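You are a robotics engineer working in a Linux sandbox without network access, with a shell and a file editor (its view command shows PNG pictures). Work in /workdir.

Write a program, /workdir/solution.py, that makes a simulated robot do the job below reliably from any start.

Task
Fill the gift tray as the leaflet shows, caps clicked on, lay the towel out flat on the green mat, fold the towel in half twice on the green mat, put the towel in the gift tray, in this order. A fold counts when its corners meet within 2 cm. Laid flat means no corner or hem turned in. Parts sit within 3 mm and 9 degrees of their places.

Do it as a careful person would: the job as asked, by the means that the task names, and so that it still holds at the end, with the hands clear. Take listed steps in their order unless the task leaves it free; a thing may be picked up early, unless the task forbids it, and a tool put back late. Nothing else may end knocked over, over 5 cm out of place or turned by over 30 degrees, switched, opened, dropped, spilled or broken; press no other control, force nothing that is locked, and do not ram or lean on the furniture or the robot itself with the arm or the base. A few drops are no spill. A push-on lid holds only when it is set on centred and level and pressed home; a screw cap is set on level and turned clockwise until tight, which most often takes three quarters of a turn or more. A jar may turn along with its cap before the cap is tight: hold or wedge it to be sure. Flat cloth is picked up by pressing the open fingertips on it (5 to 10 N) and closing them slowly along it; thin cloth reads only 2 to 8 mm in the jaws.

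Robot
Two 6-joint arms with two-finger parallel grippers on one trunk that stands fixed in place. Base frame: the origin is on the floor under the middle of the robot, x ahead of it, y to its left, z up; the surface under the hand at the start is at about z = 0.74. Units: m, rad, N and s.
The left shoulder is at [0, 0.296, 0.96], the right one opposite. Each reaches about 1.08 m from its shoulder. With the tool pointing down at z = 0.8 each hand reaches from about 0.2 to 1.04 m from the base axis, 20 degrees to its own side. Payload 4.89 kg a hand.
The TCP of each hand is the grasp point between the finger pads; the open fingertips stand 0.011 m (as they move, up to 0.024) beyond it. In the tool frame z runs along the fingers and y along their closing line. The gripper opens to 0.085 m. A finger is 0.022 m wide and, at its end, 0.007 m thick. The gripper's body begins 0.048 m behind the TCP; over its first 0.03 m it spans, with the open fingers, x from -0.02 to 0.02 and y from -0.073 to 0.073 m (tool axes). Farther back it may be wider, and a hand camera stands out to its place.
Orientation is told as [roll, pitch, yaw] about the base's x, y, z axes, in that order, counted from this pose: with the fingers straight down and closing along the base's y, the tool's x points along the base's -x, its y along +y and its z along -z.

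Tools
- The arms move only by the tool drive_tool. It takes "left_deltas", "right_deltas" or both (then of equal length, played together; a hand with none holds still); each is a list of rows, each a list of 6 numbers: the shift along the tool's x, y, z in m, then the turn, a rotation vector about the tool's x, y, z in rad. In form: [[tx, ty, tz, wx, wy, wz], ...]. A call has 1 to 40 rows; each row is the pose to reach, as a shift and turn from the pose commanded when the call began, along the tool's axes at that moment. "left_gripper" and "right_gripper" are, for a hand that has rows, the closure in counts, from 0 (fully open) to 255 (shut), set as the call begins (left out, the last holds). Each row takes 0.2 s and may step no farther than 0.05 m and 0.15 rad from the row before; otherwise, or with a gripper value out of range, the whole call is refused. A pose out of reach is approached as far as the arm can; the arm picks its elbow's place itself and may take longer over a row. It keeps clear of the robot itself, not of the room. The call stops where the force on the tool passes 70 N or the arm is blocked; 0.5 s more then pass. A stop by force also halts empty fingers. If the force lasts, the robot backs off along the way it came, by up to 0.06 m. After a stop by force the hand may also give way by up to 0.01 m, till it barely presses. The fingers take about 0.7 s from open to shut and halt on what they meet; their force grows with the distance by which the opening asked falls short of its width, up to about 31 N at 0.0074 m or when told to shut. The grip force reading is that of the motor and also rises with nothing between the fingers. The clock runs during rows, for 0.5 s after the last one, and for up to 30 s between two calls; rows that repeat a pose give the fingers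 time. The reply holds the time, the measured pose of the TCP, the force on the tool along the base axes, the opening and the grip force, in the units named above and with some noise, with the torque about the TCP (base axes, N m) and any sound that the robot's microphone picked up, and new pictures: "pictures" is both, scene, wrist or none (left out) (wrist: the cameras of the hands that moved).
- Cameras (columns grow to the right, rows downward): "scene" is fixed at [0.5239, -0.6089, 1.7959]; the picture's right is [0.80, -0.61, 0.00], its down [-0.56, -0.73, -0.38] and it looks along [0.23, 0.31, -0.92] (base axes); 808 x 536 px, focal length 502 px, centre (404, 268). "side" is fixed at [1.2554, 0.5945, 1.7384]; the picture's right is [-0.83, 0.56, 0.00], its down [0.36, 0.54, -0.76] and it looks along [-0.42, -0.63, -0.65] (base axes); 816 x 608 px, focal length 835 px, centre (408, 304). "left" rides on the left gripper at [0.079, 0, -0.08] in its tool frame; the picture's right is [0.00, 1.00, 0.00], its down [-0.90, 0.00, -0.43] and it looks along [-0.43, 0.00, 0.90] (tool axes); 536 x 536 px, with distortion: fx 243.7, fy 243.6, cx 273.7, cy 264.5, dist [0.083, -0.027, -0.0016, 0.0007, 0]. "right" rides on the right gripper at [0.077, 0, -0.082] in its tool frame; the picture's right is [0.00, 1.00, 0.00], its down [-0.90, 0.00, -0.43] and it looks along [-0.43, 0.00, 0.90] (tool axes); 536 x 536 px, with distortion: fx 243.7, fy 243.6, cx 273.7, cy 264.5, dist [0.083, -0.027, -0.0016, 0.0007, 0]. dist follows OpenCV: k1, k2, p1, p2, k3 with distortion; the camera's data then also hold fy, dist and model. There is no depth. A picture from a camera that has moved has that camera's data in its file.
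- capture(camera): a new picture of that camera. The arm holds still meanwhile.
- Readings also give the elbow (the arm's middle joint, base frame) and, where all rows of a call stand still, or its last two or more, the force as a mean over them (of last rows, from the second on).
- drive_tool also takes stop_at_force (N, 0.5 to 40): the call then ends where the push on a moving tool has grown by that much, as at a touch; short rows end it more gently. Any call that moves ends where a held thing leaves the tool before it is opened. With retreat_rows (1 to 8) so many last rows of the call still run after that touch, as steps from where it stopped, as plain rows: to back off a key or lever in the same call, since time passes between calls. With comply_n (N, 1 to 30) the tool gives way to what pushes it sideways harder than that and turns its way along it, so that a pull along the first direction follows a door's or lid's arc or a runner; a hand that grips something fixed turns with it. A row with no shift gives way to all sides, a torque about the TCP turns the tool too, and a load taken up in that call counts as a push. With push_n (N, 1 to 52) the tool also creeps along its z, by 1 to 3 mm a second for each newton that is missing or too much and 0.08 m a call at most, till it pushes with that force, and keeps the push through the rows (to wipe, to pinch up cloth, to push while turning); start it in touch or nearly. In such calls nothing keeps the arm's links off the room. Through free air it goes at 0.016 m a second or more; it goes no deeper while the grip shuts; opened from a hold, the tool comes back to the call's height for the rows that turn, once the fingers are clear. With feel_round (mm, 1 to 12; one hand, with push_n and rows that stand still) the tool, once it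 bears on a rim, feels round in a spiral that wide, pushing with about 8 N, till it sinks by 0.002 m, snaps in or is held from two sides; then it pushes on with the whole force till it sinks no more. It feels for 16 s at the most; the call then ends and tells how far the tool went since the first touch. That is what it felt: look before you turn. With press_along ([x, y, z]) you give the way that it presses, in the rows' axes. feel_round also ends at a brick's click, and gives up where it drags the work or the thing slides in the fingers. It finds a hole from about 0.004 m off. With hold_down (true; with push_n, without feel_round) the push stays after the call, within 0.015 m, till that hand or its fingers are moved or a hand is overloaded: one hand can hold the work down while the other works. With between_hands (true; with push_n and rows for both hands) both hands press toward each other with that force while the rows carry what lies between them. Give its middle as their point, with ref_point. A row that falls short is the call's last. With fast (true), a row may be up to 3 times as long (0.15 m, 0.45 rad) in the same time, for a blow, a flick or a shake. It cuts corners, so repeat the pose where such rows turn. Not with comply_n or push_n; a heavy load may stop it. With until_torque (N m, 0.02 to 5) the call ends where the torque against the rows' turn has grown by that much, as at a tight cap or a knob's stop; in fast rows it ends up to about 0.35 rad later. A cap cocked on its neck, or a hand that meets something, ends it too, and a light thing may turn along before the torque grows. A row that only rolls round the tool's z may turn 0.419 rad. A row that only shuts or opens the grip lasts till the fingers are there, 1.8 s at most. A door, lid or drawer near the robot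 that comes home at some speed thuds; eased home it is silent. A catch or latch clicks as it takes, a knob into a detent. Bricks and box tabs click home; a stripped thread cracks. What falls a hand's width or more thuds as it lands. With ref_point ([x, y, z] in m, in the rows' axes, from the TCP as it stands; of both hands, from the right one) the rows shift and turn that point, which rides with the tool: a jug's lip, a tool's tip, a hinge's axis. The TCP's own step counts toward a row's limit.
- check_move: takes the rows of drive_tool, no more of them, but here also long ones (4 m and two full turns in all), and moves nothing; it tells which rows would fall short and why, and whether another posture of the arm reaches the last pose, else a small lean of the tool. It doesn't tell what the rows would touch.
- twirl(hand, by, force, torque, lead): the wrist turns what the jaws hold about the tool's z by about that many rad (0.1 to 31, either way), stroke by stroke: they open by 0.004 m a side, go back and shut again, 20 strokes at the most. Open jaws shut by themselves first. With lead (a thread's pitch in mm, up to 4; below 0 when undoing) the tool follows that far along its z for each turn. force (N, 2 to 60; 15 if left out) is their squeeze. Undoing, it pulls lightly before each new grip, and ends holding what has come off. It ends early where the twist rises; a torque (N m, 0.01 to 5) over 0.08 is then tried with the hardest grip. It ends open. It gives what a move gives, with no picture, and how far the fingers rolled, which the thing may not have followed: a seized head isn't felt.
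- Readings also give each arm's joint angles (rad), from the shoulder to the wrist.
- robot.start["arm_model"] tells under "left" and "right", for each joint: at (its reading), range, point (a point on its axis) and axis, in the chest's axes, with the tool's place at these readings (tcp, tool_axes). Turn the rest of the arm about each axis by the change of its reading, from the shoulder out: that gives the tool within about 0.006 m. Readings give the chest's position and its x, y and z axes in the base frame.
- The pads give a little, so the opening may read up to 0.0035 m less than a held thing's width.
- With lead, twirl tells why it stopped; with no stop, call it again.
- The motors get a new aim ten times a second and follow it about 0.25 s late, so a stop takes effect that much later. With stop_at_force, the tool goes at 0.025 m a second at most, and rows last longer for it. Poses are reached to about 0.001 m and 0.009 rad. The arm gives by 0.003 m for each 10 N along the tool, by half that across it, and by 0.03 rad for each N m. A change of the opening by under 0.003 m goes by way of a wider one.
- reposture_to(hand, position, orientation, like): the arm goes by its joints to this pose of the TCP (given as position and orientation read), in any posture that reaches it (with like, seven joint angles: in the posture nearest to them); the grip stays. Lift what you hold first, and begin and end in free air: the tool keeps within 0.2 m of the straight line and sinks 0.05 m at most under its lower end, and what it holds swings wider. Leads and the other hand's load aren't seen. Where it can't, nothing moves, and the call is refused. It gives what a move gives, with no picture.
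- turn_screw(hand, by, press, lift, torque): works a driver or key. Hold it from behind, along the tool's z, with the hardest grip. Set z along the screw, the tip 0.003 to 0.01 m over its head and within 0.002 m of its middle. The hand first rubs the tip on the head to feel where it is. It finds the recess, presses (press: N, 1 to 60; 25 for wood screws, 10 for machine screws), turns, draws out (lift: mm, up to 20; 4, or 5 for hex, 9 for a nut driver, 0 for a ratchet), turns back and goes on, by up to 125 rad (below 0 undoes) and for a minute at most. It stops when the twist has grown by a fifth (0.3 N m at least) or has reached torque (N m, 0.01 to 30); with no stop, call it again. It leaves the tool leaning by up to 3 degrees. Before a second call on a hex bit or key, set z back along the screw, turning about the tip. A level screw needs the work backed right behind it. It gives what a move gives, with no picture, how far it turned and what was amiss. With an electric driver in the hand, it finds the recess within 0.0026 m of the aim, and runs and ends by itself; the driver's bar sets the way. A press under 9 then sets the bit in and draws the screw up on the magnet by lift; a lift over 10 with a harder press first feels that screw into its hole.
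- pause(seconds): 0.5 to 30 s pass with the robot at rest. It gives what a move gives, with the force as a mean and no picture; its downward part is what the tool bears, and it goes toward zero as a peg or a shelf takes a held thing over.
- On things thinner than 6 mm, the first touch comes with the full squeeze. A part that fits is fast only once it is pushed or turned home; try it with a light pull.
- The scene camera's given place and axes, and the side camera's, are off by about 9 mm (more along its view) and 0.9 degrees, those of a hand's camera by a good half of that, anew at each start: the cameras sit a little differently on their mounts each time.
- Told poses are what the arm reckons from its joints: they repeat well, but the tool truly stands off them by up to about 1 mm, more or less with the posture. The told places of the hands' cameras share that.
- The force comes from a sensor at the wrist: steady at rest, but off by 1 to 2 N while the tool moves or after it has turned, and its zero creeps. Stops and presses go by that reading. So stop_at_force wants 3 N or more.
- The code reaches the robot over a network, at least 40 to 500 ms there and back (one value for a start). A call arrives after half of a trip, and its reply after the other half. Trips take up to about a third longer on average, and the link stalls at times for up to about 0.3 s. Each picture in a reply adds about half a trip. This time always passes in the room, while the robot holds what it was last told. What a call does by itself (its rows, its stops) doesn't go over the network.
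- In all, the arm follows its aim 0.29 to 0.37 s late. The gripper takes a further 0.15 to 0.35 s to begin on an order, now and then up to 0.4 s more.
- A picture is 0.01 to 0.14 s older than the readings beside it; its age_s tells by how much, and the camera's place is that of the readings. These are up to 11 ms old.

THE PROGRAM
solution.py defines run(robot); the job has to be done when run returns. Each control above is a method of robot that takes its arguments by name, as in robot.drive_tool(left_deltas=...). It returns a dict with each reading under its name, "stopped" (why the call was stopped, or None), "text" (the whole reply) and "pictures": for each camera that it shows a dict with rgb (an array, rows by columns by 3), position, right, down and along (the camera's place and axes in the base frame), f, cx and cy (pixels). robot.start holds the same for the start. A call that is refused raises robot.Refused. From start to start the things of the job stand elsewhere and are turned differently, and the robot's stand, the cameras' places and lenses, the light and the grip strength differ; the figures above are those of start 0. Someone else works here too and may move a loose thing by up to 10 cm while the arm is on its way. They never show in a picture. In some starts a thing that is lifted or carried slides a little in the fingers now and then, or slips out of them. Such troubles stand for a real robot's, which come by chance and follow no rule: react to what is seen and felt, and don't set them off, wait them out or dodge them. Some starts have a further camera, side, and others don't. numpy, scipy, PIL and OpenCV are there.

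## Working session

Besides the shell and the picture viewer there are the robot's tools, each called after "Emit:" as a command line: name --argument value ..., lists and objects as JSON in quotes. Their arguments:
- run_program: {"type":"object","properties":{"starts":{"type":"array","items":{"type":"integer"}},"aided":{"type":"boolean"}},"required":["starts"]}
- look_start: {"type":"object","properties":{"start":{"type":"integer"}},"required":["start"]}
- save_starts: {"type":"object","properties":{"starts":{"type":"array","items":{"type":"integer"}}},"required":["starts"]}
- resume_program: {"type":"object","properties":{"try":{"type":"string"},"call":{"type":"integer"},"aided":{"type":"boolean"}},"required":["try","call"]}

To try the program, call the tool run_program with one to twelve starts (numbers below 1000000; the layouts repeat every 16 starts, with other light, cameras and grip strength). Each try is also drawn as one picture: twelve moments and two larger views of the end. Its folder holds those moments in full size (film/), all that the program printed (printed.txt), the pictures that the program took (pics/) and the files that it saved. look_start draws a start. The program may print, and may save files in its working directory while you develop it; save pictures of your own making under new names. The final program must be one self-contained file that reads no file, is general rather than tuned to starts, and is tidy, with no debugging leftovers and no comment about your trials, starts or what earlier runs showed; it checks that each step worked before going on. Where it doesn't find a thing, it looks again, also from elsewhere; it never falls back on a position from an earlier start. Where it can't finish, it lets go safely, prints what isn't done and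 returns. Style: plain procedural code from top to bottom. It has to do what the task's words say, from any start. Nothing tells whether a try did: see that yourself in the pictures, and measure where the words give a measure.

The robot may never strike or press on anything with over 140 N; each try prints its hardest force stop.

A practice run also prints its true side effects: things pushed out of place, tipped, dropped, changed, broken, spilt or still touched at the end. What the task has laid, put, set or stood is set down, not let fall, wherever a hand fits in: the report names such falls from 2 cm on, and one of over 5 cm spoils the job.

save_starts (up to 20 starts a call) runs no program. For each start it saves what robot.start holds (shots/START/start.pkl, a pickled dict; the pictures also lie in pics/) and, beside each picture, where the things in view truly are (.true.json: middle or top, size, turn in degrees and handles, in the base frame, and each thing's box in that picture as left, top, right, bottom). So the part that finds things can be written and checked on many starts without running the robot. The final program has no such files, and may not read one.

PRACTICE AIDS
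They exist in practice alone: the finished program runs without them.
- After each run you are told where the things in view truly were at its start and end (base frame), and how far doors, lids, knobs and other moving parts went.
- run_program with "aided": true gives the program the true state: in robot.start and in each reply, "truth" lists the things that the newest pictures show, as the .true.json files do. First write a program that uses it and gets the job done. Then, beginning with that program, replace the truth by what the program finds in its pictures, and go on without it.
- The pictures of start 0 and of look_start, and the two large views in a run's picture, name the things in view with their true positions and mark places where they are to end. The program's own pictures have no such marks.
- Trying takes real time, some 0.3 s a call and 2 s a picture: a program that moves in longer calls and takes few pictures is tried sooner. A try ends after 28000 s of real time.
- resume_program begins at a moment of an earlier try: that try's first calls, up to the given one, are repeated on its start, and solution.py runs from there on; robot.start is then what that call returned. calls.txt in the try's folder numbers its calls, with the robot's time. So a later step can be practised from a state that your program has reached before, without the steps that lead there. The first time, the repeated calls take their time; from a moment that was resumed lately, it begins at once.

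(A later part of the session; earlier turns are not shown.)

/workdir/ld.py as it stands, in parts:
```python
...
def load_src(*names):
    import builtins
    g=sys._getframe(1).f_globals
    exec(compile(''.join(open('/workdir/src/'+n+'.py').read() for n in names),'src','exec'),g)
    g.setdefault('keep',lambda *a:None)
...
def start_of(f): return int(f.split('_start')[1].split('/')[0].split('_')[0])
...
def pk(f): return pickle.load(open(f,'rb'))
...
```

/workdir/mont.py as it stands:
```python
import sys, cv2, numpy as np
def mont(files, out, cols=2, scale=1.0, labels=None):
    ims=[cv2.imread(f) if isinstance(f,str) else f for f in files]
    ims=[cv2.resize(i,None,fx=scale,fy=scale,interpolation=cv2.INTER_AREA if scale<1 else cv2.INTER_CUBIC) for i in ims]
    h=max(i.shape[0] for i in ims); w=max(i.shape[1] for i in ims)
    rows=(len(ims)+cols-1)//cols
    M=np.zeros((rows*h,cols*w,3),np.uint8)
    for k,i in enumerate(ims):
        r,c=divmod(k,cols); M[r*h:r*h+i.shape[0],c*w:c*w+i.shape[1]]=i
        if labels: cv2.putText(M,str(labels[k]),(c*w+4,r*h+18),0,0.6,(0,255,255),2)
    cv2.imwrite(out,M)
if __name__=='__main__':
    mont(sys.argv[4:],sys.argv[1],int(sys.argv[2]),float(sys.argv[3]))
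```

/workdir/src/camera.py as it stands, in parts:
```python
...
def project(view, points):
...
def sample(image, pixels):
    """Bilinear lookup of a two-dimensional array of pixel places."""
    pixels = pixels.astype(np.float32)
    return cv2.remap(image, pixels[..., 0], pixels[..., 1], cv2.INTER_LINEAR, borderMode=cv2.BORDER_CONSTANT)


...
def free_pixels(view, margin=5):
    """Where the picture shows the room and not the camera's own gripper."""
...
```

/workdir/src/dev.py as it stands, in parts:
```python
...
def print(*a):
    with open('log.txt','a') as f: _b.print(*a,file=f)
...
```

```bash
cd /workdir && cat src/grasp.py src/fill.py src/dev.py src/e3.py src/e5.py src/rs.py; cat rs.py fo.py
```

```text
# ---------------------------------------------------------------- choosing how to hold a part

ARM = "right"
POCKET_DEPTHS = {"card": 0.018, "case": 0.007, "tin": 0.012, "bottle": 0.022}
# For each part: what it goes in or on, its place there, and how far it slides in.
SEATS = {
    "insert": ("tray", upright((0.1365, 0, TRAY_FLOOR), -math.pi / 2), 0.018),
    "lid": ("tin", upright((0, 0, 0.026)), 0.006),
    "cap": ("bottle", upright((0, 0, 0.0625)), 0.018),
    **{name: ("insert", upright((POCKETS[name], 0, 0.032 - depth)), depth) for name, depth in POCKET_DEPTHS.items()},
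}
# For each part: its width between the fingers, the stretch of its height that they may bear on, the yaws
# at which they can close on it, and in how many ways it can be turned in its place.
ANY_YAW = np.arange(24) * math.pi / 12
GRIPS = {
    "insert": (0.055, 0.0205, 0.032, ANY_YAW[::12], 1),
    "tin": (0.034, 0.0145, 0.027, ANY_YAW, 24),
    "bottle": (0.026, 0.034, 0.06, ANY_YAW, 24),
    "lid": (0.0355, 0.0022, 0.012, ANY_YAW, 24),
    "cap": (0.0255, 0.005, 0.023, ANY_YAW, 24),
    "card": (0.003, 0.03, 0.052, ANY_YAW[6::12], 2),
    "case": (0.0345, 0.009, 0.017, ANY_YAW[::6], 1),
}
LEANS = np.arange(-8, 9) * 0.1
SHAPES["leaflet"] = {"solids": [convex([(x, y, z) for y in (0, 0.43) for x, z in ((0, 0), (0.21, 0), (0.098, 0.27))])]}
SHAPES["table"] = {"solids": [block(3.0, 3.0, -1.0, 0.0)]}


@functools.lru_cache(None)
def hand_points(width):
    """Points all over the gripper, its camera and the wrist, in tool axes."""
    boxes = gripper_boxes(width) + [(vec(0.04, -0.016, -0.115), vec(0.1, 0.016, -0.068)),
                                    (vec(-0.066, -0.02, -0.12), vec(-0.04, 0.02, -0.07)),
                                    (vec(-0.045, -0.045, -0.3), vec(0.045, 0.045, -0.15))]
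    return np.vstack([box_points(low, high, max(0.004, norm(high - low) / 10)) for low, high in boxes])


@functools.lru_cache(None)
def bounds(name):
    corners = corners_of(name, upright((0, 0, 0)))
    return corners.min(axis=0), corners.max(axis=0)


def obstacles(without=()):
    things = dict(state["things"], table=upright(on_mat(0, 0)))
    return {name: pose for name, pose in things.items() if name not in without}


def gaps(points, things, limit=0.012):
    """How far some points stay from each thing, up to a limit."""
    found = []
    for name, pose in things.items():
        low, high = bounds(name)
        local = relative(pose, points)
        near = points[((local > low - limit) & (local < high + limit)).all(axis=1)]
        found.append(min(limit, -depth_inside(name, pose, near).max()) if len(near) else limit)
    return np.array(found)


def raised(pose, height):
    return pose[0] + UP * height, pose[1]


def backed(pose, distance):
    return pose[0] - pose[1][:, 2] * distance, pose[1]


def grasp(name, yaw, lean, bite=0.008, skew=0.0):
    """The tool's pose in a part's own frame; bite is how far the fingertips go past the part's axis."""
    width, low, high = GRIPS[name][:3]
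    axes = hand_axes(yaw, lean) @ turn([skew, 0, 0])
    tip = low + 0.011 * abs(math.sin(lean)) - 0.02 * abs(skew)
    bite = min(bite, (high - tip) / 2 / math.cos(lean))
    return UP * (tip + bite * math.cos(lean)) + axes[:, 2] * (bite - tip_length(width)), axes


def way_in(name):
    """How far behind a grasp the fingers are clear of the part."""
    return SHAPES[name]["height"] - GRIPS[name][1] + 0.008


def awkwardness(name, tool, play, lift, things):
    """A cost for taking or leaving a part in this tool pose, with the fingers opened by play; inf if it can't be."""
    if not all(in_reach(ARM, *pose, spare=0.004) for pose in (tool, raised(tool, lift), backed(tool, way_in(name)))):
        return math.inf
    room = gaps(placed(tool, hand_points(round(GRIPS[name][0] + play, 3))), things)
    _, spare, roll, _ = arm_posture(ARM, *raised(tool, lift))
    if room.min() < 0.001:
        return math.inf
    return np.sum((1 - room / 0.012) ** 2) + 4 * (1 + tool[1][2, 2]) + 0.02 * roll ** 2 + 20 * max(0.0, 0.03 - spare)


def plan_transfer(name, pose, goal, lift, skews=(0.0,)):
    """The best (cost, grasp for taking, grasp for leaving) to bring a part from its pose to a goal, or None."""
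    things = obstacles([name])
    yaws, ways = GRIPS[name][3:]
    plans = []
    for lean in LEANS:
        for bite, skew in [(bite, skew) for bite in (0.008, 0.001)[:1 + (tilt_of(pose) > 0.3)] for skew in skews]:
            grasps = [grasp(name, yaw, lean, bite, skew) for yaw in yaws]
            taking = [awkwardness(name, compose(pose, g), 0.014, 0.02, things) for g in grasps]
            if min(taking) < math.inf:
                leaving = [awkwardness(name, compose(goal, g), 0.008, lift, things) for g in grasps]
                plans += [(taking[i] + leaving[k] + 5 * abs(skew) + 30 * (0.008 - bite), grasps[i], grasps[k])
                          for i in range(len(yaws)) for k in range(len(yaws)) if (i - k) * ways % len(yaws) == 0]
    return min((plan for plan in plans if plan[0] < math.inf), key=lambda plan: plan[0], default=None)


def seat_of(name):
    base, place, _ = SEATS[name]
    return compose(state["things"][base], place)


def plan_stopover(name, pose):
    """Where no one grasp serves: a place in the tray's big compartment, and the plan for getting the part there."""
    options = []
    for yaw in ANY_YAW[::24 if name in ROUND else 2]:
        stop = compose(state["things"]["tray"], upright((-0.04, 0, TRAY_FLOOR), yaw))
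        if gaps(corners_of(name, raised(stop, 0.013)), obstacles([name])).min() > 0.01:
            onward = plan_transfer(name, stop, seat_of(name), SEATS[name][2] + 0.006)
            plan = onward and (plan_transfer(name, pose, stop, 0.02) or plan_transfer(name, pose, stop, 0.02, (-0.4, -0.3, -0.2, 0.2, 0.3, 0.4)))
            if plan:
                options.append((plan[0] + onward[0], stop, plan))
    return min(options, key=lambda option: option[0], default=(None, None, None))[1:]


# ---------------------------------------------------------------- moving among the parts

HELD = vec(0.002, 0.002, 0.0007, 0.02, 0.02, 0.02)


def go_to(tool, load=None, margin=0.012, **options):
    """Bring the hand to a pose by the lowest way that is free; load is the name of the part that it holds."""
    start, things = aim(ARM), obstacles([load])
    points = hand_points(round(opening(ARM), 2))
    if load:
        points = np.vstack([points, placed(state["held"], box_points(*bounds(load), 0.006))])
    for z in max(start[0][2], tool[0][2]) + np.arange(0.0, 0.2, 0.012):
        way = [(at_height(p, z), stretched_to(ARM, at_height(p, z), axes, 0.004)) for p, axes in (start, tool)]
        rows = straight_rows({ARM: way}, 0.012, 0.08)[ARM]
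        if all(gaps(placed(row, points), things, margin).min() >= margin for row in rows):
            break
    reply = travel({ARM: way + [tool]}, step=0.025 if load else 0.04, rest=2, **options)
    if reply["stopped"]:
        show("go_to stopped", ARM)
    return reply


def look_at(point, distance, yaw, lean=0.0):
    """A picture of a place, from as near to this distance as the things around it allow."""
    for extra in np.arange(0.0, 0.15, 0.01):
        tool = viewpoint(ARM, point, distance + extra, yaw, lean)
        if gaps(placed(tool, hand_points(0.085)), obstacles(), 0.035).min() >= 0.035:
            break
    view = make_view(go_to(tool, margin=0.03, grips={ARM: 0}, pictures="wrist")["pictures"][ARM], ARM)
    all_truth()
    return view


def survey():
    """Find the tray, the leaflet and all parts that are not in their places yet."""
    things, views = state["things"], []
    for name in THINGS:
        if name not in state["seated"]:
            things.pop(name, None)
    for spots in ([(0.08, -0.36, 0.0), (-0.12, -0.4, 0.0), (-0.14, -0.56, 0.5), (-0.14, -0.72, 0.0), (0.0, -0.66, -0.6),
                   (0.1, -0.74, 0.0), (0.14, -0.64, -0.7), (0.1, -0.56, 0.0)],
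                  [(x, y, -0.3) for x, y in ((0, -0.3), (-0.18, -0.48), (-0.18, -0.66), (-0.08, -0.8), (0.14, -0.8), (0.2, -0.6))]):
        views += [look_at(on_mat(x, y), 0.31, yaw) for x, y, yaw in spots]
        for name in THINGS:
            if name not in things:
                pose = search(name, views, {n: p for n, p in things.items() if n in THINGS})
                dev_compare("search", name, pose, [round(f[1], 2) for f in state["dev_fits"]])
                if pose is not None:
                    things[name] = pose
        if all(name in things for name in THINGS):
            break
    keep("survey", ([slim(v) for v in views], state["mat"], state["mount"], all_truth()))
    if "leaflet" not in things and "tray" in things:
        things["leaflet"] = find_leaflet(views, things["tray"])


def views_of(point, distance=0.17):
    out = arm_posture(ARM, point, hand_axes())[0]
    turns = sorted((out - 0.6, out + 0.6), key=lambda yaw: abs(yaw - tilt_and_yaw(ARM, *aim(ARM))[1]))
    return [look_at(point, distance, yaw, 0.1) for yaw in turns]


def seen_things(without):
    return {name: pose for name, pose in state["things"].items() if name in THINGS and name != without}


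def locate(name):
    """Measure a loose part from close by; where it is no longer there, search the whole table again."""
    for _ in range(3):
        if name in state["things"]:
            views = views_of(middle_of(name, state["things"][name]))
            pose, score = settle(name, state["things"][name], views, seen_things(name))
            dev_compare("locate", name, pose, round(score, 2))
            keep("locate_" + name, ([slim(v) for v in views], all_truth(), state["things"]))
            if score > 0.35:
                state["things"][name] = pose
                return pose
        survey()
    raise GiveUp("the %s is nowhere to be seen" % name)


def refit(name, views, spread=HELD):
    pose, score = fit_pose(name, state["things"][name], views, spread, seen_things(name), (4, 3, 2, 2))
    dev_compare("refit", name, pose, round(score, 2))
    state["things"][name] = pose
    return score


def pick(name, held):
    """Take a part with a grasp that is given in its own frame, and lift it a little."""
    tool = compose(state["things"][name], held)
    width = GRIPS[name][0]
    set_grip(ARM, counts(width + 0.014), rows=1)
    go_to(backed(tool, way_in(name)), pictures="wrist")
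    move(ARM, *tool, step=0.005, stop_at_force=6, rest=2)
    show("at " + name, ARM)
    set_grip(ARM, 255, rows=5)
    show("shut", ARM)
    state["held"] = inverse(held)
    view = make_view(move(ARM, *raised(tool, 0.02), step=0.008, rest=2, pictures="wrist")["pictures"][ARM], ARM)
    show("lifted", ARM)
    return in_hand(name, view)


def in_hand(name, view):
    expected = compose(view["tool"], state["held"])
    pose, score = fit_pose(name, expected, [view], HELD, seen_things(name), (4, 3, 2, 2))
    dev_compare("expected", name, expected)
    dev_compare("in hand", name, pose, round(score, 2))
    keep("hand_" + name, (slim(view), all_truth(), state["things"], expected))
    return pose


def release(name):
    set_grip(ARM, counts(GRIPS[name][0] + 0.008), rows=4)
    move(ARM, *backed(aim(ARM), way_in(name)), step=0.012, pictures="wrist")
    dev_compare("released", name, state["things"][name])


def set_down(name, held, goal, depth):
    """Lower the held part on to its place until it bears; returns how far above the goal it is."""
    tool = compose(goal, held)
    state["held"] = inverse(held)
    view = make_view(go_to(raised(tool, depth + 0.006), name, pictures="wrist")["pictures"][ARM], ARM)
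    in_hand(name, view)
    if name in POCKETS:
        dev_compare("insert here", "insert", *fit_pose("insert", state["things"]["insert"], [view], HELD, dict(seen_things("insert"), **{name: raised(goal, depth + 0.006)})))
    move(ARM, *raised(tool, -0.006), step=0.003, stop_at_force=6, pictures="wrist")
    show("down %.4f" % (measured(ARM)[0][2] - tool[0][2]), ARM)
    dev_compare("goal", name, goal)
    state["things"][name] = goal
    return tool


def fit_part(name):
    base, _, depth = SEATS[name]
    views = views_of(placed(state["things"][base], SEATS[name][1][0]) + UP * depth, 0.17)
    refit(base, views, LEVEL if base in ("tray", "insert") else HELD)
    keep("base_" + base, ([slim(v) for v in views], all_truth(), state["things"]))
    for _ in range(2):
        pose = locate(name)
        if name == "cap" and tilt_of(pose) > 1.3:
            keep("lying", ([slim(look_at(middle_of(name, pose), 0.17, yaw, 0.6)) for yaw in (0.0, 2.6, -2.6)], all_truth(), state["things"]))
            axis = pose[1][:, 2] * -np.sign(pose[1][0, 2])
            pose = state["things"][name] = posed_about_middle(name, middle_of(name, pose), turn(UP * bearing(axis)) @ turn([0, math.pi / 2, 0]))
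        plan = plan_transfer(name, pose, seat_of(name), depth + 0.006)
        if plan:
            break
        stop, plan = plan_stopover(name, pose)
        print("stopover")
        pick(name, plan[1])
        set_down(name, plan[2], stop, 0.014)
        release(name)
    pick(name, plan[1])
    tool = set_down(name, plan[2], seat_of(name), depth)
    down = list(-aim(ARM)[1][2])
    if name in ("lid", "cap"):
        set_grip(ARM, 255, rows=12, push_n=25, press_along=down, pictures="wrist")
        show("pressed %s" % (measured(ARM)[0] - tool[0]).round(4), ARM)
    elif measured(ARM)[0][2] - tool[0][2] > 0.003:
        set_grip(ARM, 255, rows=12, push_n=8, press_along=down, pictures="wrist")
        show("pushed %s" % (measured(ARM)[0] - tool[0]).round(4), ARM)
        if measured(ARM)[0][2] - tool[0][2] > 0.003:
            set_grip(ARM, 255, rows=4, push_n=8, feel_round=3, press_along=down, pictures="wrist")
            show("felt %s" % (measured(ARM)[0] - tool[0]).round(4), ARM)
    dev_compare("before release", name, state["things"][name])
    release(name)
    state["seated"].append(name)

import time as _time, pickle as _pickle, builtins as _b
def print(*a):
    with open('log.txt','a') as f: _b.print(*a,file=f)
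_N=[0]
def keep(tag,obj):
    _N[0]+=1
    with open(f'k{_N[0]:03d}_{tag}.pkl','wb') as f: _pickle.dump(obj,f)
_T0=_time.time()
def truth(name, key='centre'):
    for t in state['reply'].get('truth') or []:
        if t['name']==name and key in t: state.setdefault('truth',{})[name,key]=t
    return state['truth'][name,key]
def show(tag,hand=None):
    r=state['reply']
    s=f"[{tag}] t={r['time']} real={_time.time()-_T0:.0f} stop={(r['stopped'] or '')[:90]}"
    for h in ([hand] if hand else HANDS):
        s+=f" | {h[0]} {r[h+'_position']} o={r[h+'_opening']} F={r[h+'_wrist_force']}"
    ex={k:v for k,v in r.items() if not any(k.startswith(a) for a in ('left','right','chest','truth','text','pictures','time','stopped','arm_model'))}
    odd=[l for l in r.get('text','').split('\n') if l and not l.startswith(('left_','right_','chest','time','truth')) and 'joints allow' not in l]
    print(s,ex or '',' / '.join(odd)[:300] if not r['stopped'] else '')
def snap(cam):
    r=state['robot'].capture(camera=cam)
    if 'truth' in r:
        state['reply']=dict(state['reply'],truth=r['truth'])
    return r['pictures'][cam]
def towel_truth():
    t=truth('towel'); print('   towel',t['own_corners'],t['lies_open'],t['top_z']); return np.array(t['own_corners'])

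_TINS={0:(0.651,-0.702),1:(0.899,-0.581),2:(0.79,-0.623),3:(0.794,-0.605),4:(1.025,-0.635),5:(0.855,-0.754),6:(0.895,-0.754),7:(0.59,-0.694),8:(0.75,-0.76),9:(0.617,-0.568),10:(0.875,-0.735),11:(0.812,-0.735),12:(0.841,-0.773),13:(0.804,-0.752),14:(1.003,-0.718),15:(0.594,-0.75)}
def layout():
    if 'layout' not in state: state['layout']=_layout()
    return state['layout']
def _layout():
    c=truth('balm tin')['centre']
    return min(_TINS,key=lambda k:norm(np.array(_TINS[k])-c[:2]))
def dev_towel():
    try:
        t=truth('towel'); print('   towel',t['own_corners'],t['lies_open']); return t
    except KeyError: return None
LONG={'insert':'cork insert','bottle':'mist bottle','tin':'balm tin','case':'gift case','card':'gift card','cap':'mist cap','lid':'balm lid','tray':'gift tray','board':'gift board'}
def all_truth():
    for t in state['reply'].get('truth') or []:
        if 'centre' in t: state.setdefault('truth',{})[t['name'],'centre']=t
    return {k[0]:v for k,v in state.get('truth',{}).items()}
def dev_compare(tag,name,pose,*more):
    t=all_truth().get(LONG[name])
    if pose is None or t is None: print('  ',tag,name,'pose',pose and middle_of(name,pose).round(4),'true',t and (t['centre'],t['tilt']),*more); return
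    print('  ',tag,name,'true',t['centre'],'y',t['yaw'],'t',t['tilt'],'err',((middle_of(name,pose)-t['centre'])*1000).round(1),'yaw %.1f tilt %.1f'%(math.degrees(bearing(pose[1][:,0])),math.degrees(tilt_of(pose))),*more)
def slim(v):
    return {k:x for k,x in v.items() if k not in ('smooth','frame','free','tints','gripper')}

def run(robot):
    begin(robot)
    park('left'); park('right')
    state['mat']=rough_mat(look('scene'))
    snap('scene'); layout()
    calibrate('left'); park('left')
    calibrate('right')
    try:
        points,tips=lay_flat()
        show('FLAT')
        fold_lengthwise(tips)
        points,tips=see_towel("right", on_mat(-0.05, 0))
        show('FOLD1')
        fold_across(tips)
        points,tips=see_towel("right", on_mat(-0.05, -0.1), 0.36)
        show('FOLD2')
        put_in_tray(points,on_mat(0.01-0.032,-0.355,0.746))
    except (GiveUp,Slipped) as e:
        print('GIVEUP',e)

def run(robot):
    begin(robot)
    state.update(things={}, seated=[])
    park('right')
    park('left')
    state['mat']=rough_mat(look('scene'))
    all_truth()
    calibrate('right')
    survey()
    for name in ['insert','tin','bottle','lid','cap','card','case']:
        print('=====',name)
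        try: fit_part(name)
        except Exception as e:
            import traceback; print(traceback.format_exc()); return
    keep('end',[slim(v) for v in views_of(state['things']['insert'][0])])
    park('right')
    show('end')

_RS={317.1: (10, {'left': [-0.0068, 0.0068, -0.0041, -0.0043, -0.0066, 0.0051, 0.8261, -0.0392, 0.7402, 0.0028, 0.3504, 0.4705], 'right': [0.0013, -0.0032, 0.0052, -0.0073, -0.0119, -0.0049, 0.8267, -0.04, 0.7401, -0.0012, 0.3499, 0.4695]}), 236.6: (11, {'left': [0.003, 0.0013, 0.0088, -0.0033, 0.0065, -0.0111, 0.8242, -0.0395, 0.7399, -0.001, 0.3494, 0.4698], 'right': [0.001, -0.0083, -0.0098, 0.0015, 0.0068, -0.0097, 0.8238, -0.0396, 0.7392, 0.0022, 0.3496, 0.4698]}), 439.7: (12, {'left': [0.0041, -0.0018, -0.0085, -0.0057, 0.0038, 0.0, 0.7743, -0.0907, 0.7404, -0.0007, 0.3495, 0.4698], 'right': [-0.0007, 0.0035, 0.0084, 0.0041, -0.0055, -0.0051, 0.7748, -0.0899, 0.7389, 0.0014, 0.3497, 0.4698]}), 243.8: (13, {'left': [0.004, 0.0022, 0.0009, -0.0052, -0.0077, 0.0033, 0.7741, -0.0892, 0.7401, 0.0009, 0.3492, 0.4694], 'right': [-0.005, 0.0018, 0.0025, 0.0002, 0.0101, -0.0064, 0.7733, -0.0889, 0.7392, 0.0037, 0.3496, 0.4701]}), 386.5: (14, {'left': [-0.0063, 0.0008, 0.0062, -0.0038, 0.0121, -0.0086, 0.8257, -0.0882, 0.7411, 0.0025, 0.3496, 0.4692], 'right': [0.0025, 0.0059, 0.0014, -0.0013, 0.0009, -0.0068, 0.8251, -0.0888, 0.7392, 0.0011, 0.3508, 0.4711]}), 232.8: (15, {'left': [0.0008, 0.0004, 0.003, 0.0034, -0.0034, 0.004, 0.7761, -0.0904, 0.7411, 0.0007, 0.3508, 0.471], 'right': [0.002, -0.0016, 0.0005, 0.0113, -0.0025, 0.0029, 0.7765, -0.0907, 0.7397, -0.0002, 0.3506, 0.4703]}), 222.5: (8, {'left': [-0.0007, -0.0013, -0.0102, -0.0025, 0.0004, -0.0053, 0.7745, -0.0903, 0.7404, -0.0003, 0.3503, 0.4705], 'right': [0.001, 0.005, -0.001, 0.0047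, 0.0029, -0.0013, 0.7763, -0.0903, 0.7392, -0.0016, 0.351, 0.471]}), 260.2: (9, {'left': [-0.0057, 0.0036, -0.0091, 0.0009, 0.004, 0.0006, 0.7748, -0.0393, 0.74, 0.0005, 0.3498, 0.4702], 'right': [0.0031, 0.001, 0.0127, -0.001, -0.0032, 0.0072, 0.7744, -0.0394, 0.7391, 0.0017, 0.3497, 0.4699]})}
def dev_resume(robot):
    begin(robot)
    t=min(_RS,key=lambda t:abs(t-robot.start['time']))
    state['start'],cal=_RS[t]
    state['layout']=state['start']%16
    state['mount']={h:np.array(c[:6]) for h,c in cal.items()}
    state['mat']=at_height(cal['right'][6:9],TABLE),cal['right'][9]
    print('resume',t,robot.start['time'],state['start'])
# rs.py RUN marker_regex index : writes src/rs.py (mat+mounts keyed by robot time) and prints resume call numbers
import sys,re,glob,numpy as np
run,pat,idx=sys.argv[1],sys.argv[2],int(sys.argv[3]); off=int(sys.argv[4]) if len(sys.argv)>4 else 0
T={}
for d in sorted(glob.glob(f'runs/{run}_start*')):
    log=open(d+'/log.txt').read()
    cal={h:np.array([float(x) for x in m.split()]) for h,m in re.findall(r'calib (left|right) \[([^\]]*)\]',log)}
    ts=[float(t) for t in re.findall(r'\['+pat+r'[^\]]*\] t=([0-9.]+)',log)]
    calls=[(int(a),float(b)) for a,b in re.findall(r'^(\d+) ([0-9.]+) s',open(d+'/calls.txt').read(),re.M)]
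    try: t=ts[idx]
    except IndexError: continue
    k=min(range(len(calls)),key=lambda i:abs(calls[i][1]-t))+off
    print(d[5:],calls[k])
    T[round(calls[k][1],1)]=(int(re.findall(r'start(\d+)',d)[0]),{h:[float(x) for x in c] for h,c in cal.items()})
old={}
try: exec(open('src/rs.py').read().split('def ')[0],old)
except FileNotFoundError: pass
T={**old.get('_RS',{}),**T}
open('src/rs.py','w').write('\n_RS=%r\n'%T+'''def dev_resume(robot):
    begin(robot)
    t=min(_RS,key=lambda t:abs(t-robot.start['time']))
    state['start'],cal=_RS[t]
    state['layout']=state['start']%16
    state['mount']={h:np.array(c[:6]) for h,c in cal.items()}
    state['mat']=at_height(cal['right'][6:9],TABLE),cal['right'][9]
    print('resume',t,robot.start['time'],state['start'])
''')
# fo.py RUN : corner offsets after fold 1, fold 2, in the tray. frame: u = toward the open end, v = toward the open side
from ld import *
import numpy as np
for d in sorted(glob.glob(f'runs/{sys.argv[1]}_start*'),key=start_of):
    fs=sorted(glob.glob(d+'/k*towel.pkl')); T=[pk(f)[1] for f in fs]
    T=[t for t in T if t]
    k=[i for i,t in enumerate(T) if 0.42<t['lies_open']<0.56 and i and T[i-1]['lies_open']>0.9]
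    if not k: print(d[5:],'no fold'); continue
    k=k[-1]; c=np.array(T[k]['own_corners'])*1e3
    L=np.argsort(-c[:,1]); R,Y=sorted(L[:2],key=lambda i:c[i,2]); W,B=sorted(L[2:],key=lambda i:c[i,2])
    s='%-4s n=%2d f1 Y-R(%3.0f,%3.0f) B-W(%3.0f,%3.0f)'%(start_of(d),k,c[R,1]-c[Y,1],c[Y,0]-c[R,0],c[W,1]-c[B,1],c[B,0]-c[W,0])
    for t in T[k+1:]:
        c=np.array(t['own_corners'])*1e3; m=c[:,:2].mean(0)
        tray=np.array(t['centre'])[1]<-0.33
        u,v=((-1,0),(0,-1)) if tray else ((0,-1),(1,0))
        s+=' |%s %2.0f '%('T' if tray else 'M',max(np.linalg.norm((a-b)[:2]) for a in c for b in c))+' '.join('%s(%.0f,%.0f,%.0f)'%(n,(c[i,:2]-m)@u,(c[i,:2]-m)@v,c[i,2]-740-6*tray) for n,i in zip('WBYR',(W,B,Y,R)))
    print(s)
```

View /workdir/start0/pics/000_scene.png

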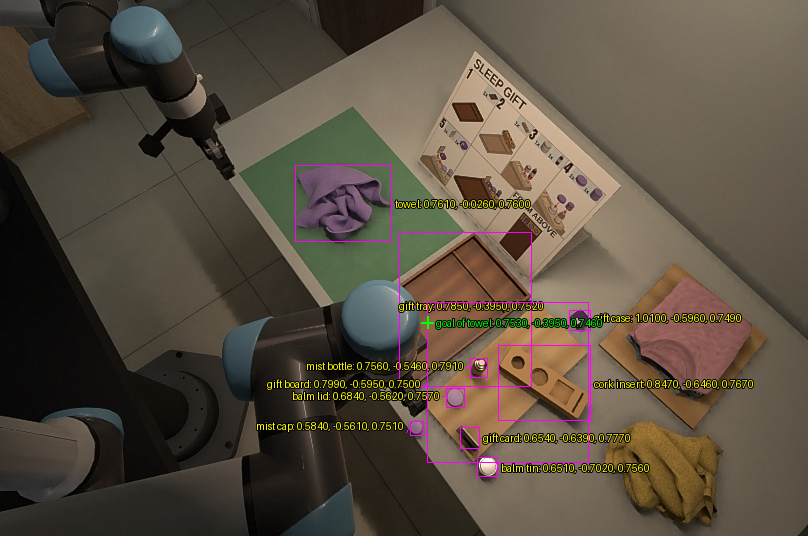

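```bash
cd /workdir && python fo.py 037; cat ld.py; cat src/e7.py; cat pe.py; cat tops.py
```

```text
0    n= 5 f1 Y-R(  4,  8) B-W(  3,  6) |M 36 W(-15,-4,3) B(-11,3,8) Y(20,3,6) R(7,-3,21) |T 56 W(16,-33,5) B(-11,7,3) Y(6,10,8) R(-12,16,17)
1    n= 5 f1 Y-R(  3,  4) B-W(  3,  7) |M 36 W(-16,-4,3) B(-12,3,8) Y(20,2,4) R(6,-0,22) |T 39 W(-0,-4,5) B(-6,-1,9) Y(21,-6,11) R(-14,12,23)
2    n= 7 f1 Y-R( 12,  5) B-W( 10, -7) |M 50 W(-22,12,4) B(-12,4,9) Y(24,-8,10) R(12,-10,16) |T 25 W(-3,-2,3) B(-6,-1,13) Y(15,-4,22) R(-7,7,23)
3    n= 5 f1 Y-R(  7, 12) B-W(  7,  7) |M 47 W(-21,1,4) B(-14,10,11) Y(26,-3,6) R(10,-8,16) |T 58 W(-20,8,3) B(0,10,7) Y(28,-24,4) R(-9,6,21)
4    n= 5 f1 Y-R(  6,  4) B-W(  6,  4) |M 37 W(-18,1,3) B(-12,6,8) Y(19,-2,7) R(10,-4,23) |T 61 W(18,-31,6) B(-10,7,3) Y(8,5,8) R(-16,20,20)
5    n= 5 f1 Y-R(  4,  5) B-W(  4,  7) |M 38 W(-16,2,3) B(-13,9,9) Y(21,-6,3) R(7,-6,24) |T 72 W(-38,13,4) B(18,-2,3) Y(28,-15,9) R(-9,3,20)
6    n= 9 f1 Y-R(  7,  8) B-W(  5,  8) |M 36 W(-17,-1,3) B(-11,6,8) Y(19,0,6) R(8,-5,22) |T 42 W(14,-18,5) B(-16,11,3) Y(11,-1,14) R(-10,9,23)
7    n=23 f1 Y-R(  5,  6) B-W(  3, 13) |M 29 W(-13,-6,3) B(-11,7,7) Y(15,2,8) R(9,-3,19) |T 27 W(-0,-6,3) B(-4,3,8) Y(15,-3,11) R(-10,7,23)
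8    n= 7 f1 Y-R(  1,  3) B-W(  3, 13) |M 77 W(4,-6,3) B(7,7,10) Y(33,0,12) R(-44,-2,44) |T 55 W(22,-29,4) B(-13,8,3) Y(5,8,7) R(-15,12,12)
12   n= 8 f1 Y-R(  3,  1) B-W(  3,  8) |M 21 W(-3,-1,3) B(0,6,9) Y(11,0,20) R(-9,-6,21) |T 63 W(29,-24,10) B(-6,16,11) Y(2,0,18) R(-26,7,19)
14   n= 5 f1 Y-R(  6,  6) B-W(  5, 12) |M 82 W(-1,-4,3) B(4,8,9) Y(39,-5,3) R(-43,1,38) |T 46 W(18,-23,4) B(-13,9,4) Y(10,5,8) R(-14,10,19)
037_start15 no fold
import sys,glob,pickle,json,time
sys.path.insert(0,'/workdir')
from mont import mont
def load_src(*names):
    import builtins
    g=sys._getframe(1).f_globals
    exec(compile(''.join(open('/workdir/src/'+n+'.py').read() for n in names),'src','exec'),g)
    g.setdefault('keep',lambda *a:None)
def true_things(i):
    T={}
    for j in (i%16,i%16+16):
      for c in ['scene','left','right','side']:
        try:
            for t in json.load(open(f'/workdir/shots/{j}/pics/000_{c}.true.json'))['things']:
                T[t['name']+('_top' if 'top' in t else '')]=t
        except FileNotFoundError: pass
    return T
def start_of(f): return int(f.split('_start')[1].split('/')[0].split('_')[0])
def files(p): return sorted(glob.glob('/workdir/runs/'+p),key=lambda f:(start_of(f),f))
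def pk(f): return pickle.load(open(f,'rb'))
def data(tag): return files('01[678]_start*/k*_'+tag+'.pkl')

def peek(hand, point):
    keep("peek", (slim(look(hand)), dev_towel(), point))

def fold_over(hand, corners, width, inset, tilt, short, side=0.06, slide=0.0):
    """corners: moving far, moving near, fixed near, fixed far"""
    way = unit(corners[3] - corners[0])
    across = np.cross(UP, way)
    start = corners[0] - across * side + way * inset
    end = corners[3] - across * side - way * (inset + short)
    if slide:
        state["flip"][hand], axes = pinch_axes(hand, start, bearing(across))
        travel({hand: [fingertip_pose(at_height(start, TABLE + z), axes, width) for z in (0.075, 0.018)]}, grips={hand: counts(width)})
        move(hand, *fingertip_pose(at_height(start, TABLE - 0.005), axes, width), step=0.004, stop_at_force=5)
        p = aim(hand)[0]
        drive({hand: [(p + way * slide * s, axes) for s in (0.2, 0.6, 1, 1)]}, {hand: 255}, push_n=7)
        show("pinched", hand)
        shift(hand, UP * 0.004)
        start = start + way * slide
    else:
        pinch(hand, start, bearing(across), width=width)
    path = []
    leg = end - start
    for s in np.linspace(0.1, 1.0, 10):
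        tip = at_height(start + leg * s, TABLE + 0.026 + 0.3 * norm(leg) * math.sin(math.pi * s ** 0.8))
        axes = turn(np.cross(UP, way) * tilt * s) @ hand_axes(bearing(across) + state["flip"][hand])
        path.append(fingertip_pose(tip, axes))
    travel({hand: path}, step=0.02, rest=2)
    show("folded", hand)
    peek(hand, end)
    set_grip(hand, counts(0.035), rows=4)
    peek(hand, end)
    move(hand, *fingertip_pose(at_height(end + way * 0.05, TABLE + 0.034), turn(np.cross(UP, way) * tilt * 0.5) @ hand_axes(bearing(across) + state["flip"][hand]), 0.035), step=0.01)
    move(hand, aim(hand)[0] + UP * 0.05, step=0.02)
    peek(hand, end)
    spot = corners[3] - across * 0.03 - way * 0.02
    axes = hand_axes(bearing(way) + math.pi)
    travel({hand: [fingertip_pose(at_height(spot, TABLE + z), axes, 0.03) for z in (0.08, 0.04)]}, grips={hand: counts(0.03)})
    move(hand, *fingertip_pose(at_height(spot, TABLE), axes, 0.03), step=0.004, stop_at_force=6)
    move(hand, aim(hand)[0] + UP * 0.05, step=0.02)

def run(robot):
    dev_resume(robot)
    V = {9: (0.04, 0.022, 0.7, 0.01), 11: (0.045, 0.02, 0.7, 0.01, 0.05, 0.015), 13: (0.04, 0.017, 0.7, 0.01)}[state["start"]]
    points, tips = see_towel("right", on_mat(-0.05, 0))
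    fold_over("right", towel_corners(tips), *V)
    points, tips = see_towel("right", on_mat(-0.05, -0.1), 0.36)
# pe.py RUN1,RUN2.. scale : montage of peek pictures + last top view
from ld import *
import sys,cv2,numpy as np
import tops
ims=[];lab=[];n=0
for r in sys.argv[1].split(','):
  for d in sorted(glob.glob(f'runs/{r}_start*')):
    fs=sorted(glob.glob(d+'/k*peek.pkl')+glob.glob(d+'/k*towel.pkl'))[int(sys.argv[3]) if len(sys.argv)>3 else 0:]
    n=max(n,len(fs))
    for f in fs:
        v,t=pk(f)[:2]
        if 'peek' in f:
            im=v['rgb'][...,::-1]; im=np.clip(im*(170/np.percentile(im,90)),0,255).astype(np.uint8)[150:450,110:430]
        else: im=tops.top_img(f)[0]
        ims.append(im); lab.append(d[5:].replace('start','')+' '+f[-13:-10])
        if t:
            c=np.array(t['own_corners']); m=c[np.argmin(c[:,2])]
            print(lab[-1],'spread %.0f'%(1e3*max(np.linalg.norm((a-b)[:2]) for a in c for b in c)),' '.join('(%.0f %.0f %.0f)'%((q[0]-m[0])*1e3,(q[1]-m[1])*1e3,(q[2]-.74)*1e3) for q in c))
mont(ims,'v/a.png',n,float(sys.argv[2]),lab)
import sys,glob,pickle
sys.path.insert(0,'/workdir')
exec(open('/workdir/src/motion.py').read()+open('/workdir/src/camera.py').read()+open('/workdir/src/towel.py').read())
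from mont import mont
def top_img(f,cell=0.0015):
    D=pickle.load(open(f,'rb')); v,t,m=D[:3]
    g=plan_grid(m,0.21,0.26,0.745,cell)
    im=sample(v['rgb'],project(v,g))[...,::-1].copy()
    im=np.clip(im*(170/np.percentile(im,90)),0,255).astype(np.uint8)
    if t:
      for k,c in enumerate(t['own_corners']):
        q=on_plane(v,project(v,[c]),0.745)[0]
        px=(int((q[1]-g[0,0,1])/cell),int((q[0]-g[0,0,0])/cell))
        cv2.circle(im,px,4,[(0,0,255),(0,255,255),(255,0,0),(255,255,255)][k],2)
    return im[::-1,::-1].copy(),(t['lies_open'] if t else '')
if __name__=='__main__':
    # tops.py RUN starts(comma) slice scale
    run=sys.argv[1]; a,b=[int(x) if x else None for x in sys.argv[3].split(':')]
    rows=[sorted(glob.glob(f'/workdir/runs/{run}_start{s}/k*towel.pkl'))[a:b] for s in sys.argv[2].split(',')]
    n=max(map(len,rows)); ims=[];lab=[]
    for r in rows:
        for f in r:
            im,o=top_img(f); ims.append(im); lab.append(f.split('_start')[1][:-10].replace('/k0',' ')+f' {o}')
        ims+=[np.zeros((10,10,3),np.uint8)]*(n-len(r)); lab+=['']*(n-len(r))
    mont(ims,'/workdir/v/a.png',int(sys.argv[5]) if len(sys.argv)>5 else n,float(sys.argv[4]),lab)
```

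```bash
cd /workdir && cat > t13.py <<'EOF'
from ld import *
import numpy as np, cv2
g=load_src('motion','camera')
globals().update(g if isinstance(g,dict) else vars(g))
for d in sorted(glob.glob('runs/037_start*'),key=start_of):
    fs=sorted(glob.glob(d+'/k*towel.pkl'))
    v,t,mat,pts=pk(fs[-2])
    xs=np.arange(-0.26,-0.15,0.0005); ys=np.arange(-0.2,0.0,0.005)
    G=np.stack(np.broadcast_arrays(mat[0]+xs[None],mat[1]+ys[:,None],0.74),-1)
    im=sample(v['rgb'].astype(np.float32),project(v,G)); fr=sample(free_pixels(v),project(v,G))
    p=np.ma.median(np.ma.masked_array(im.sum(2),fr==0),axis=0).filled(np.nan)
    dd=np.nan_to_num(np.diff(p)); k=np.argmax(dd)
    print(start_of(d),mat.round(3),'edge',xs[k].round(4),p[[10,k-6,k+6]].round(), 'seen',fr.mean().round(2))
EOF
python t13.py
```

```text
Traceback (most recent call last):
  File "/workdir/t13.py", line 4, in <module>
    globals().update(g if isinstance(g,dict) else vars(g))
                                                  ~~~~^^^
TypeError: vars() argument must have __dict__ attribute
```

```bash
cd /workdir && sed -i 's/^g=load_src/load_src/; /globals().update/d' t13.py && python t13.py; python tops.py 037 0,1,2,3,4,5,6,8 -2:-1 1.0 4
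```

```text
0 [ 0.775 -0.04   0.74 ] edge -0.2035 [ nan 194. 317.] seen 0.58
1 [ 0.775 -0.09   0.74 ] edge -0.203 [ nan 297. 466.] seen 0.52
2 [ 0.776 -0.09   0.74 ] edge -0.204 [ nan  nan 441.] seen 0.51
3 [ 0.776 -0.089  0.74 ] edge -0.2035 [ nan 323. 477.] seen 0.55
4 [ 0.824 -0.038  0.74 ] edge -0.203 [ nan  nan 417.] seen 0.49
5 [ 0.825 -0.089  0.74 ] edge -0.2035 [ nan 329. 499.] seen 0.53
6 [ 0.775 -0.091  0.74 ] edge -0.2035 [ nan 260. 419.] seen 0.58
7 [ 0.776 -0.089  0.74 ] edge -0.204 [ nan 282. 429.] seen 0.53
8 [ 0.776 -0.09   0.74 ] edge -0.2045 [ nan 254. 409.] seen 0.55
12 [ 0.775 -0.09   0.74 ] edge -0.203 [ nan  nan 426.] seen 0.49
14 [ 0.825 -0.089  0.74 ] edge -0.204 [ nan  nan 391.] seen 0.49
15 [ 0.776 -0.091  0.74 ] edge -0.17 [ nan  nan 317.] seen 0.17
```

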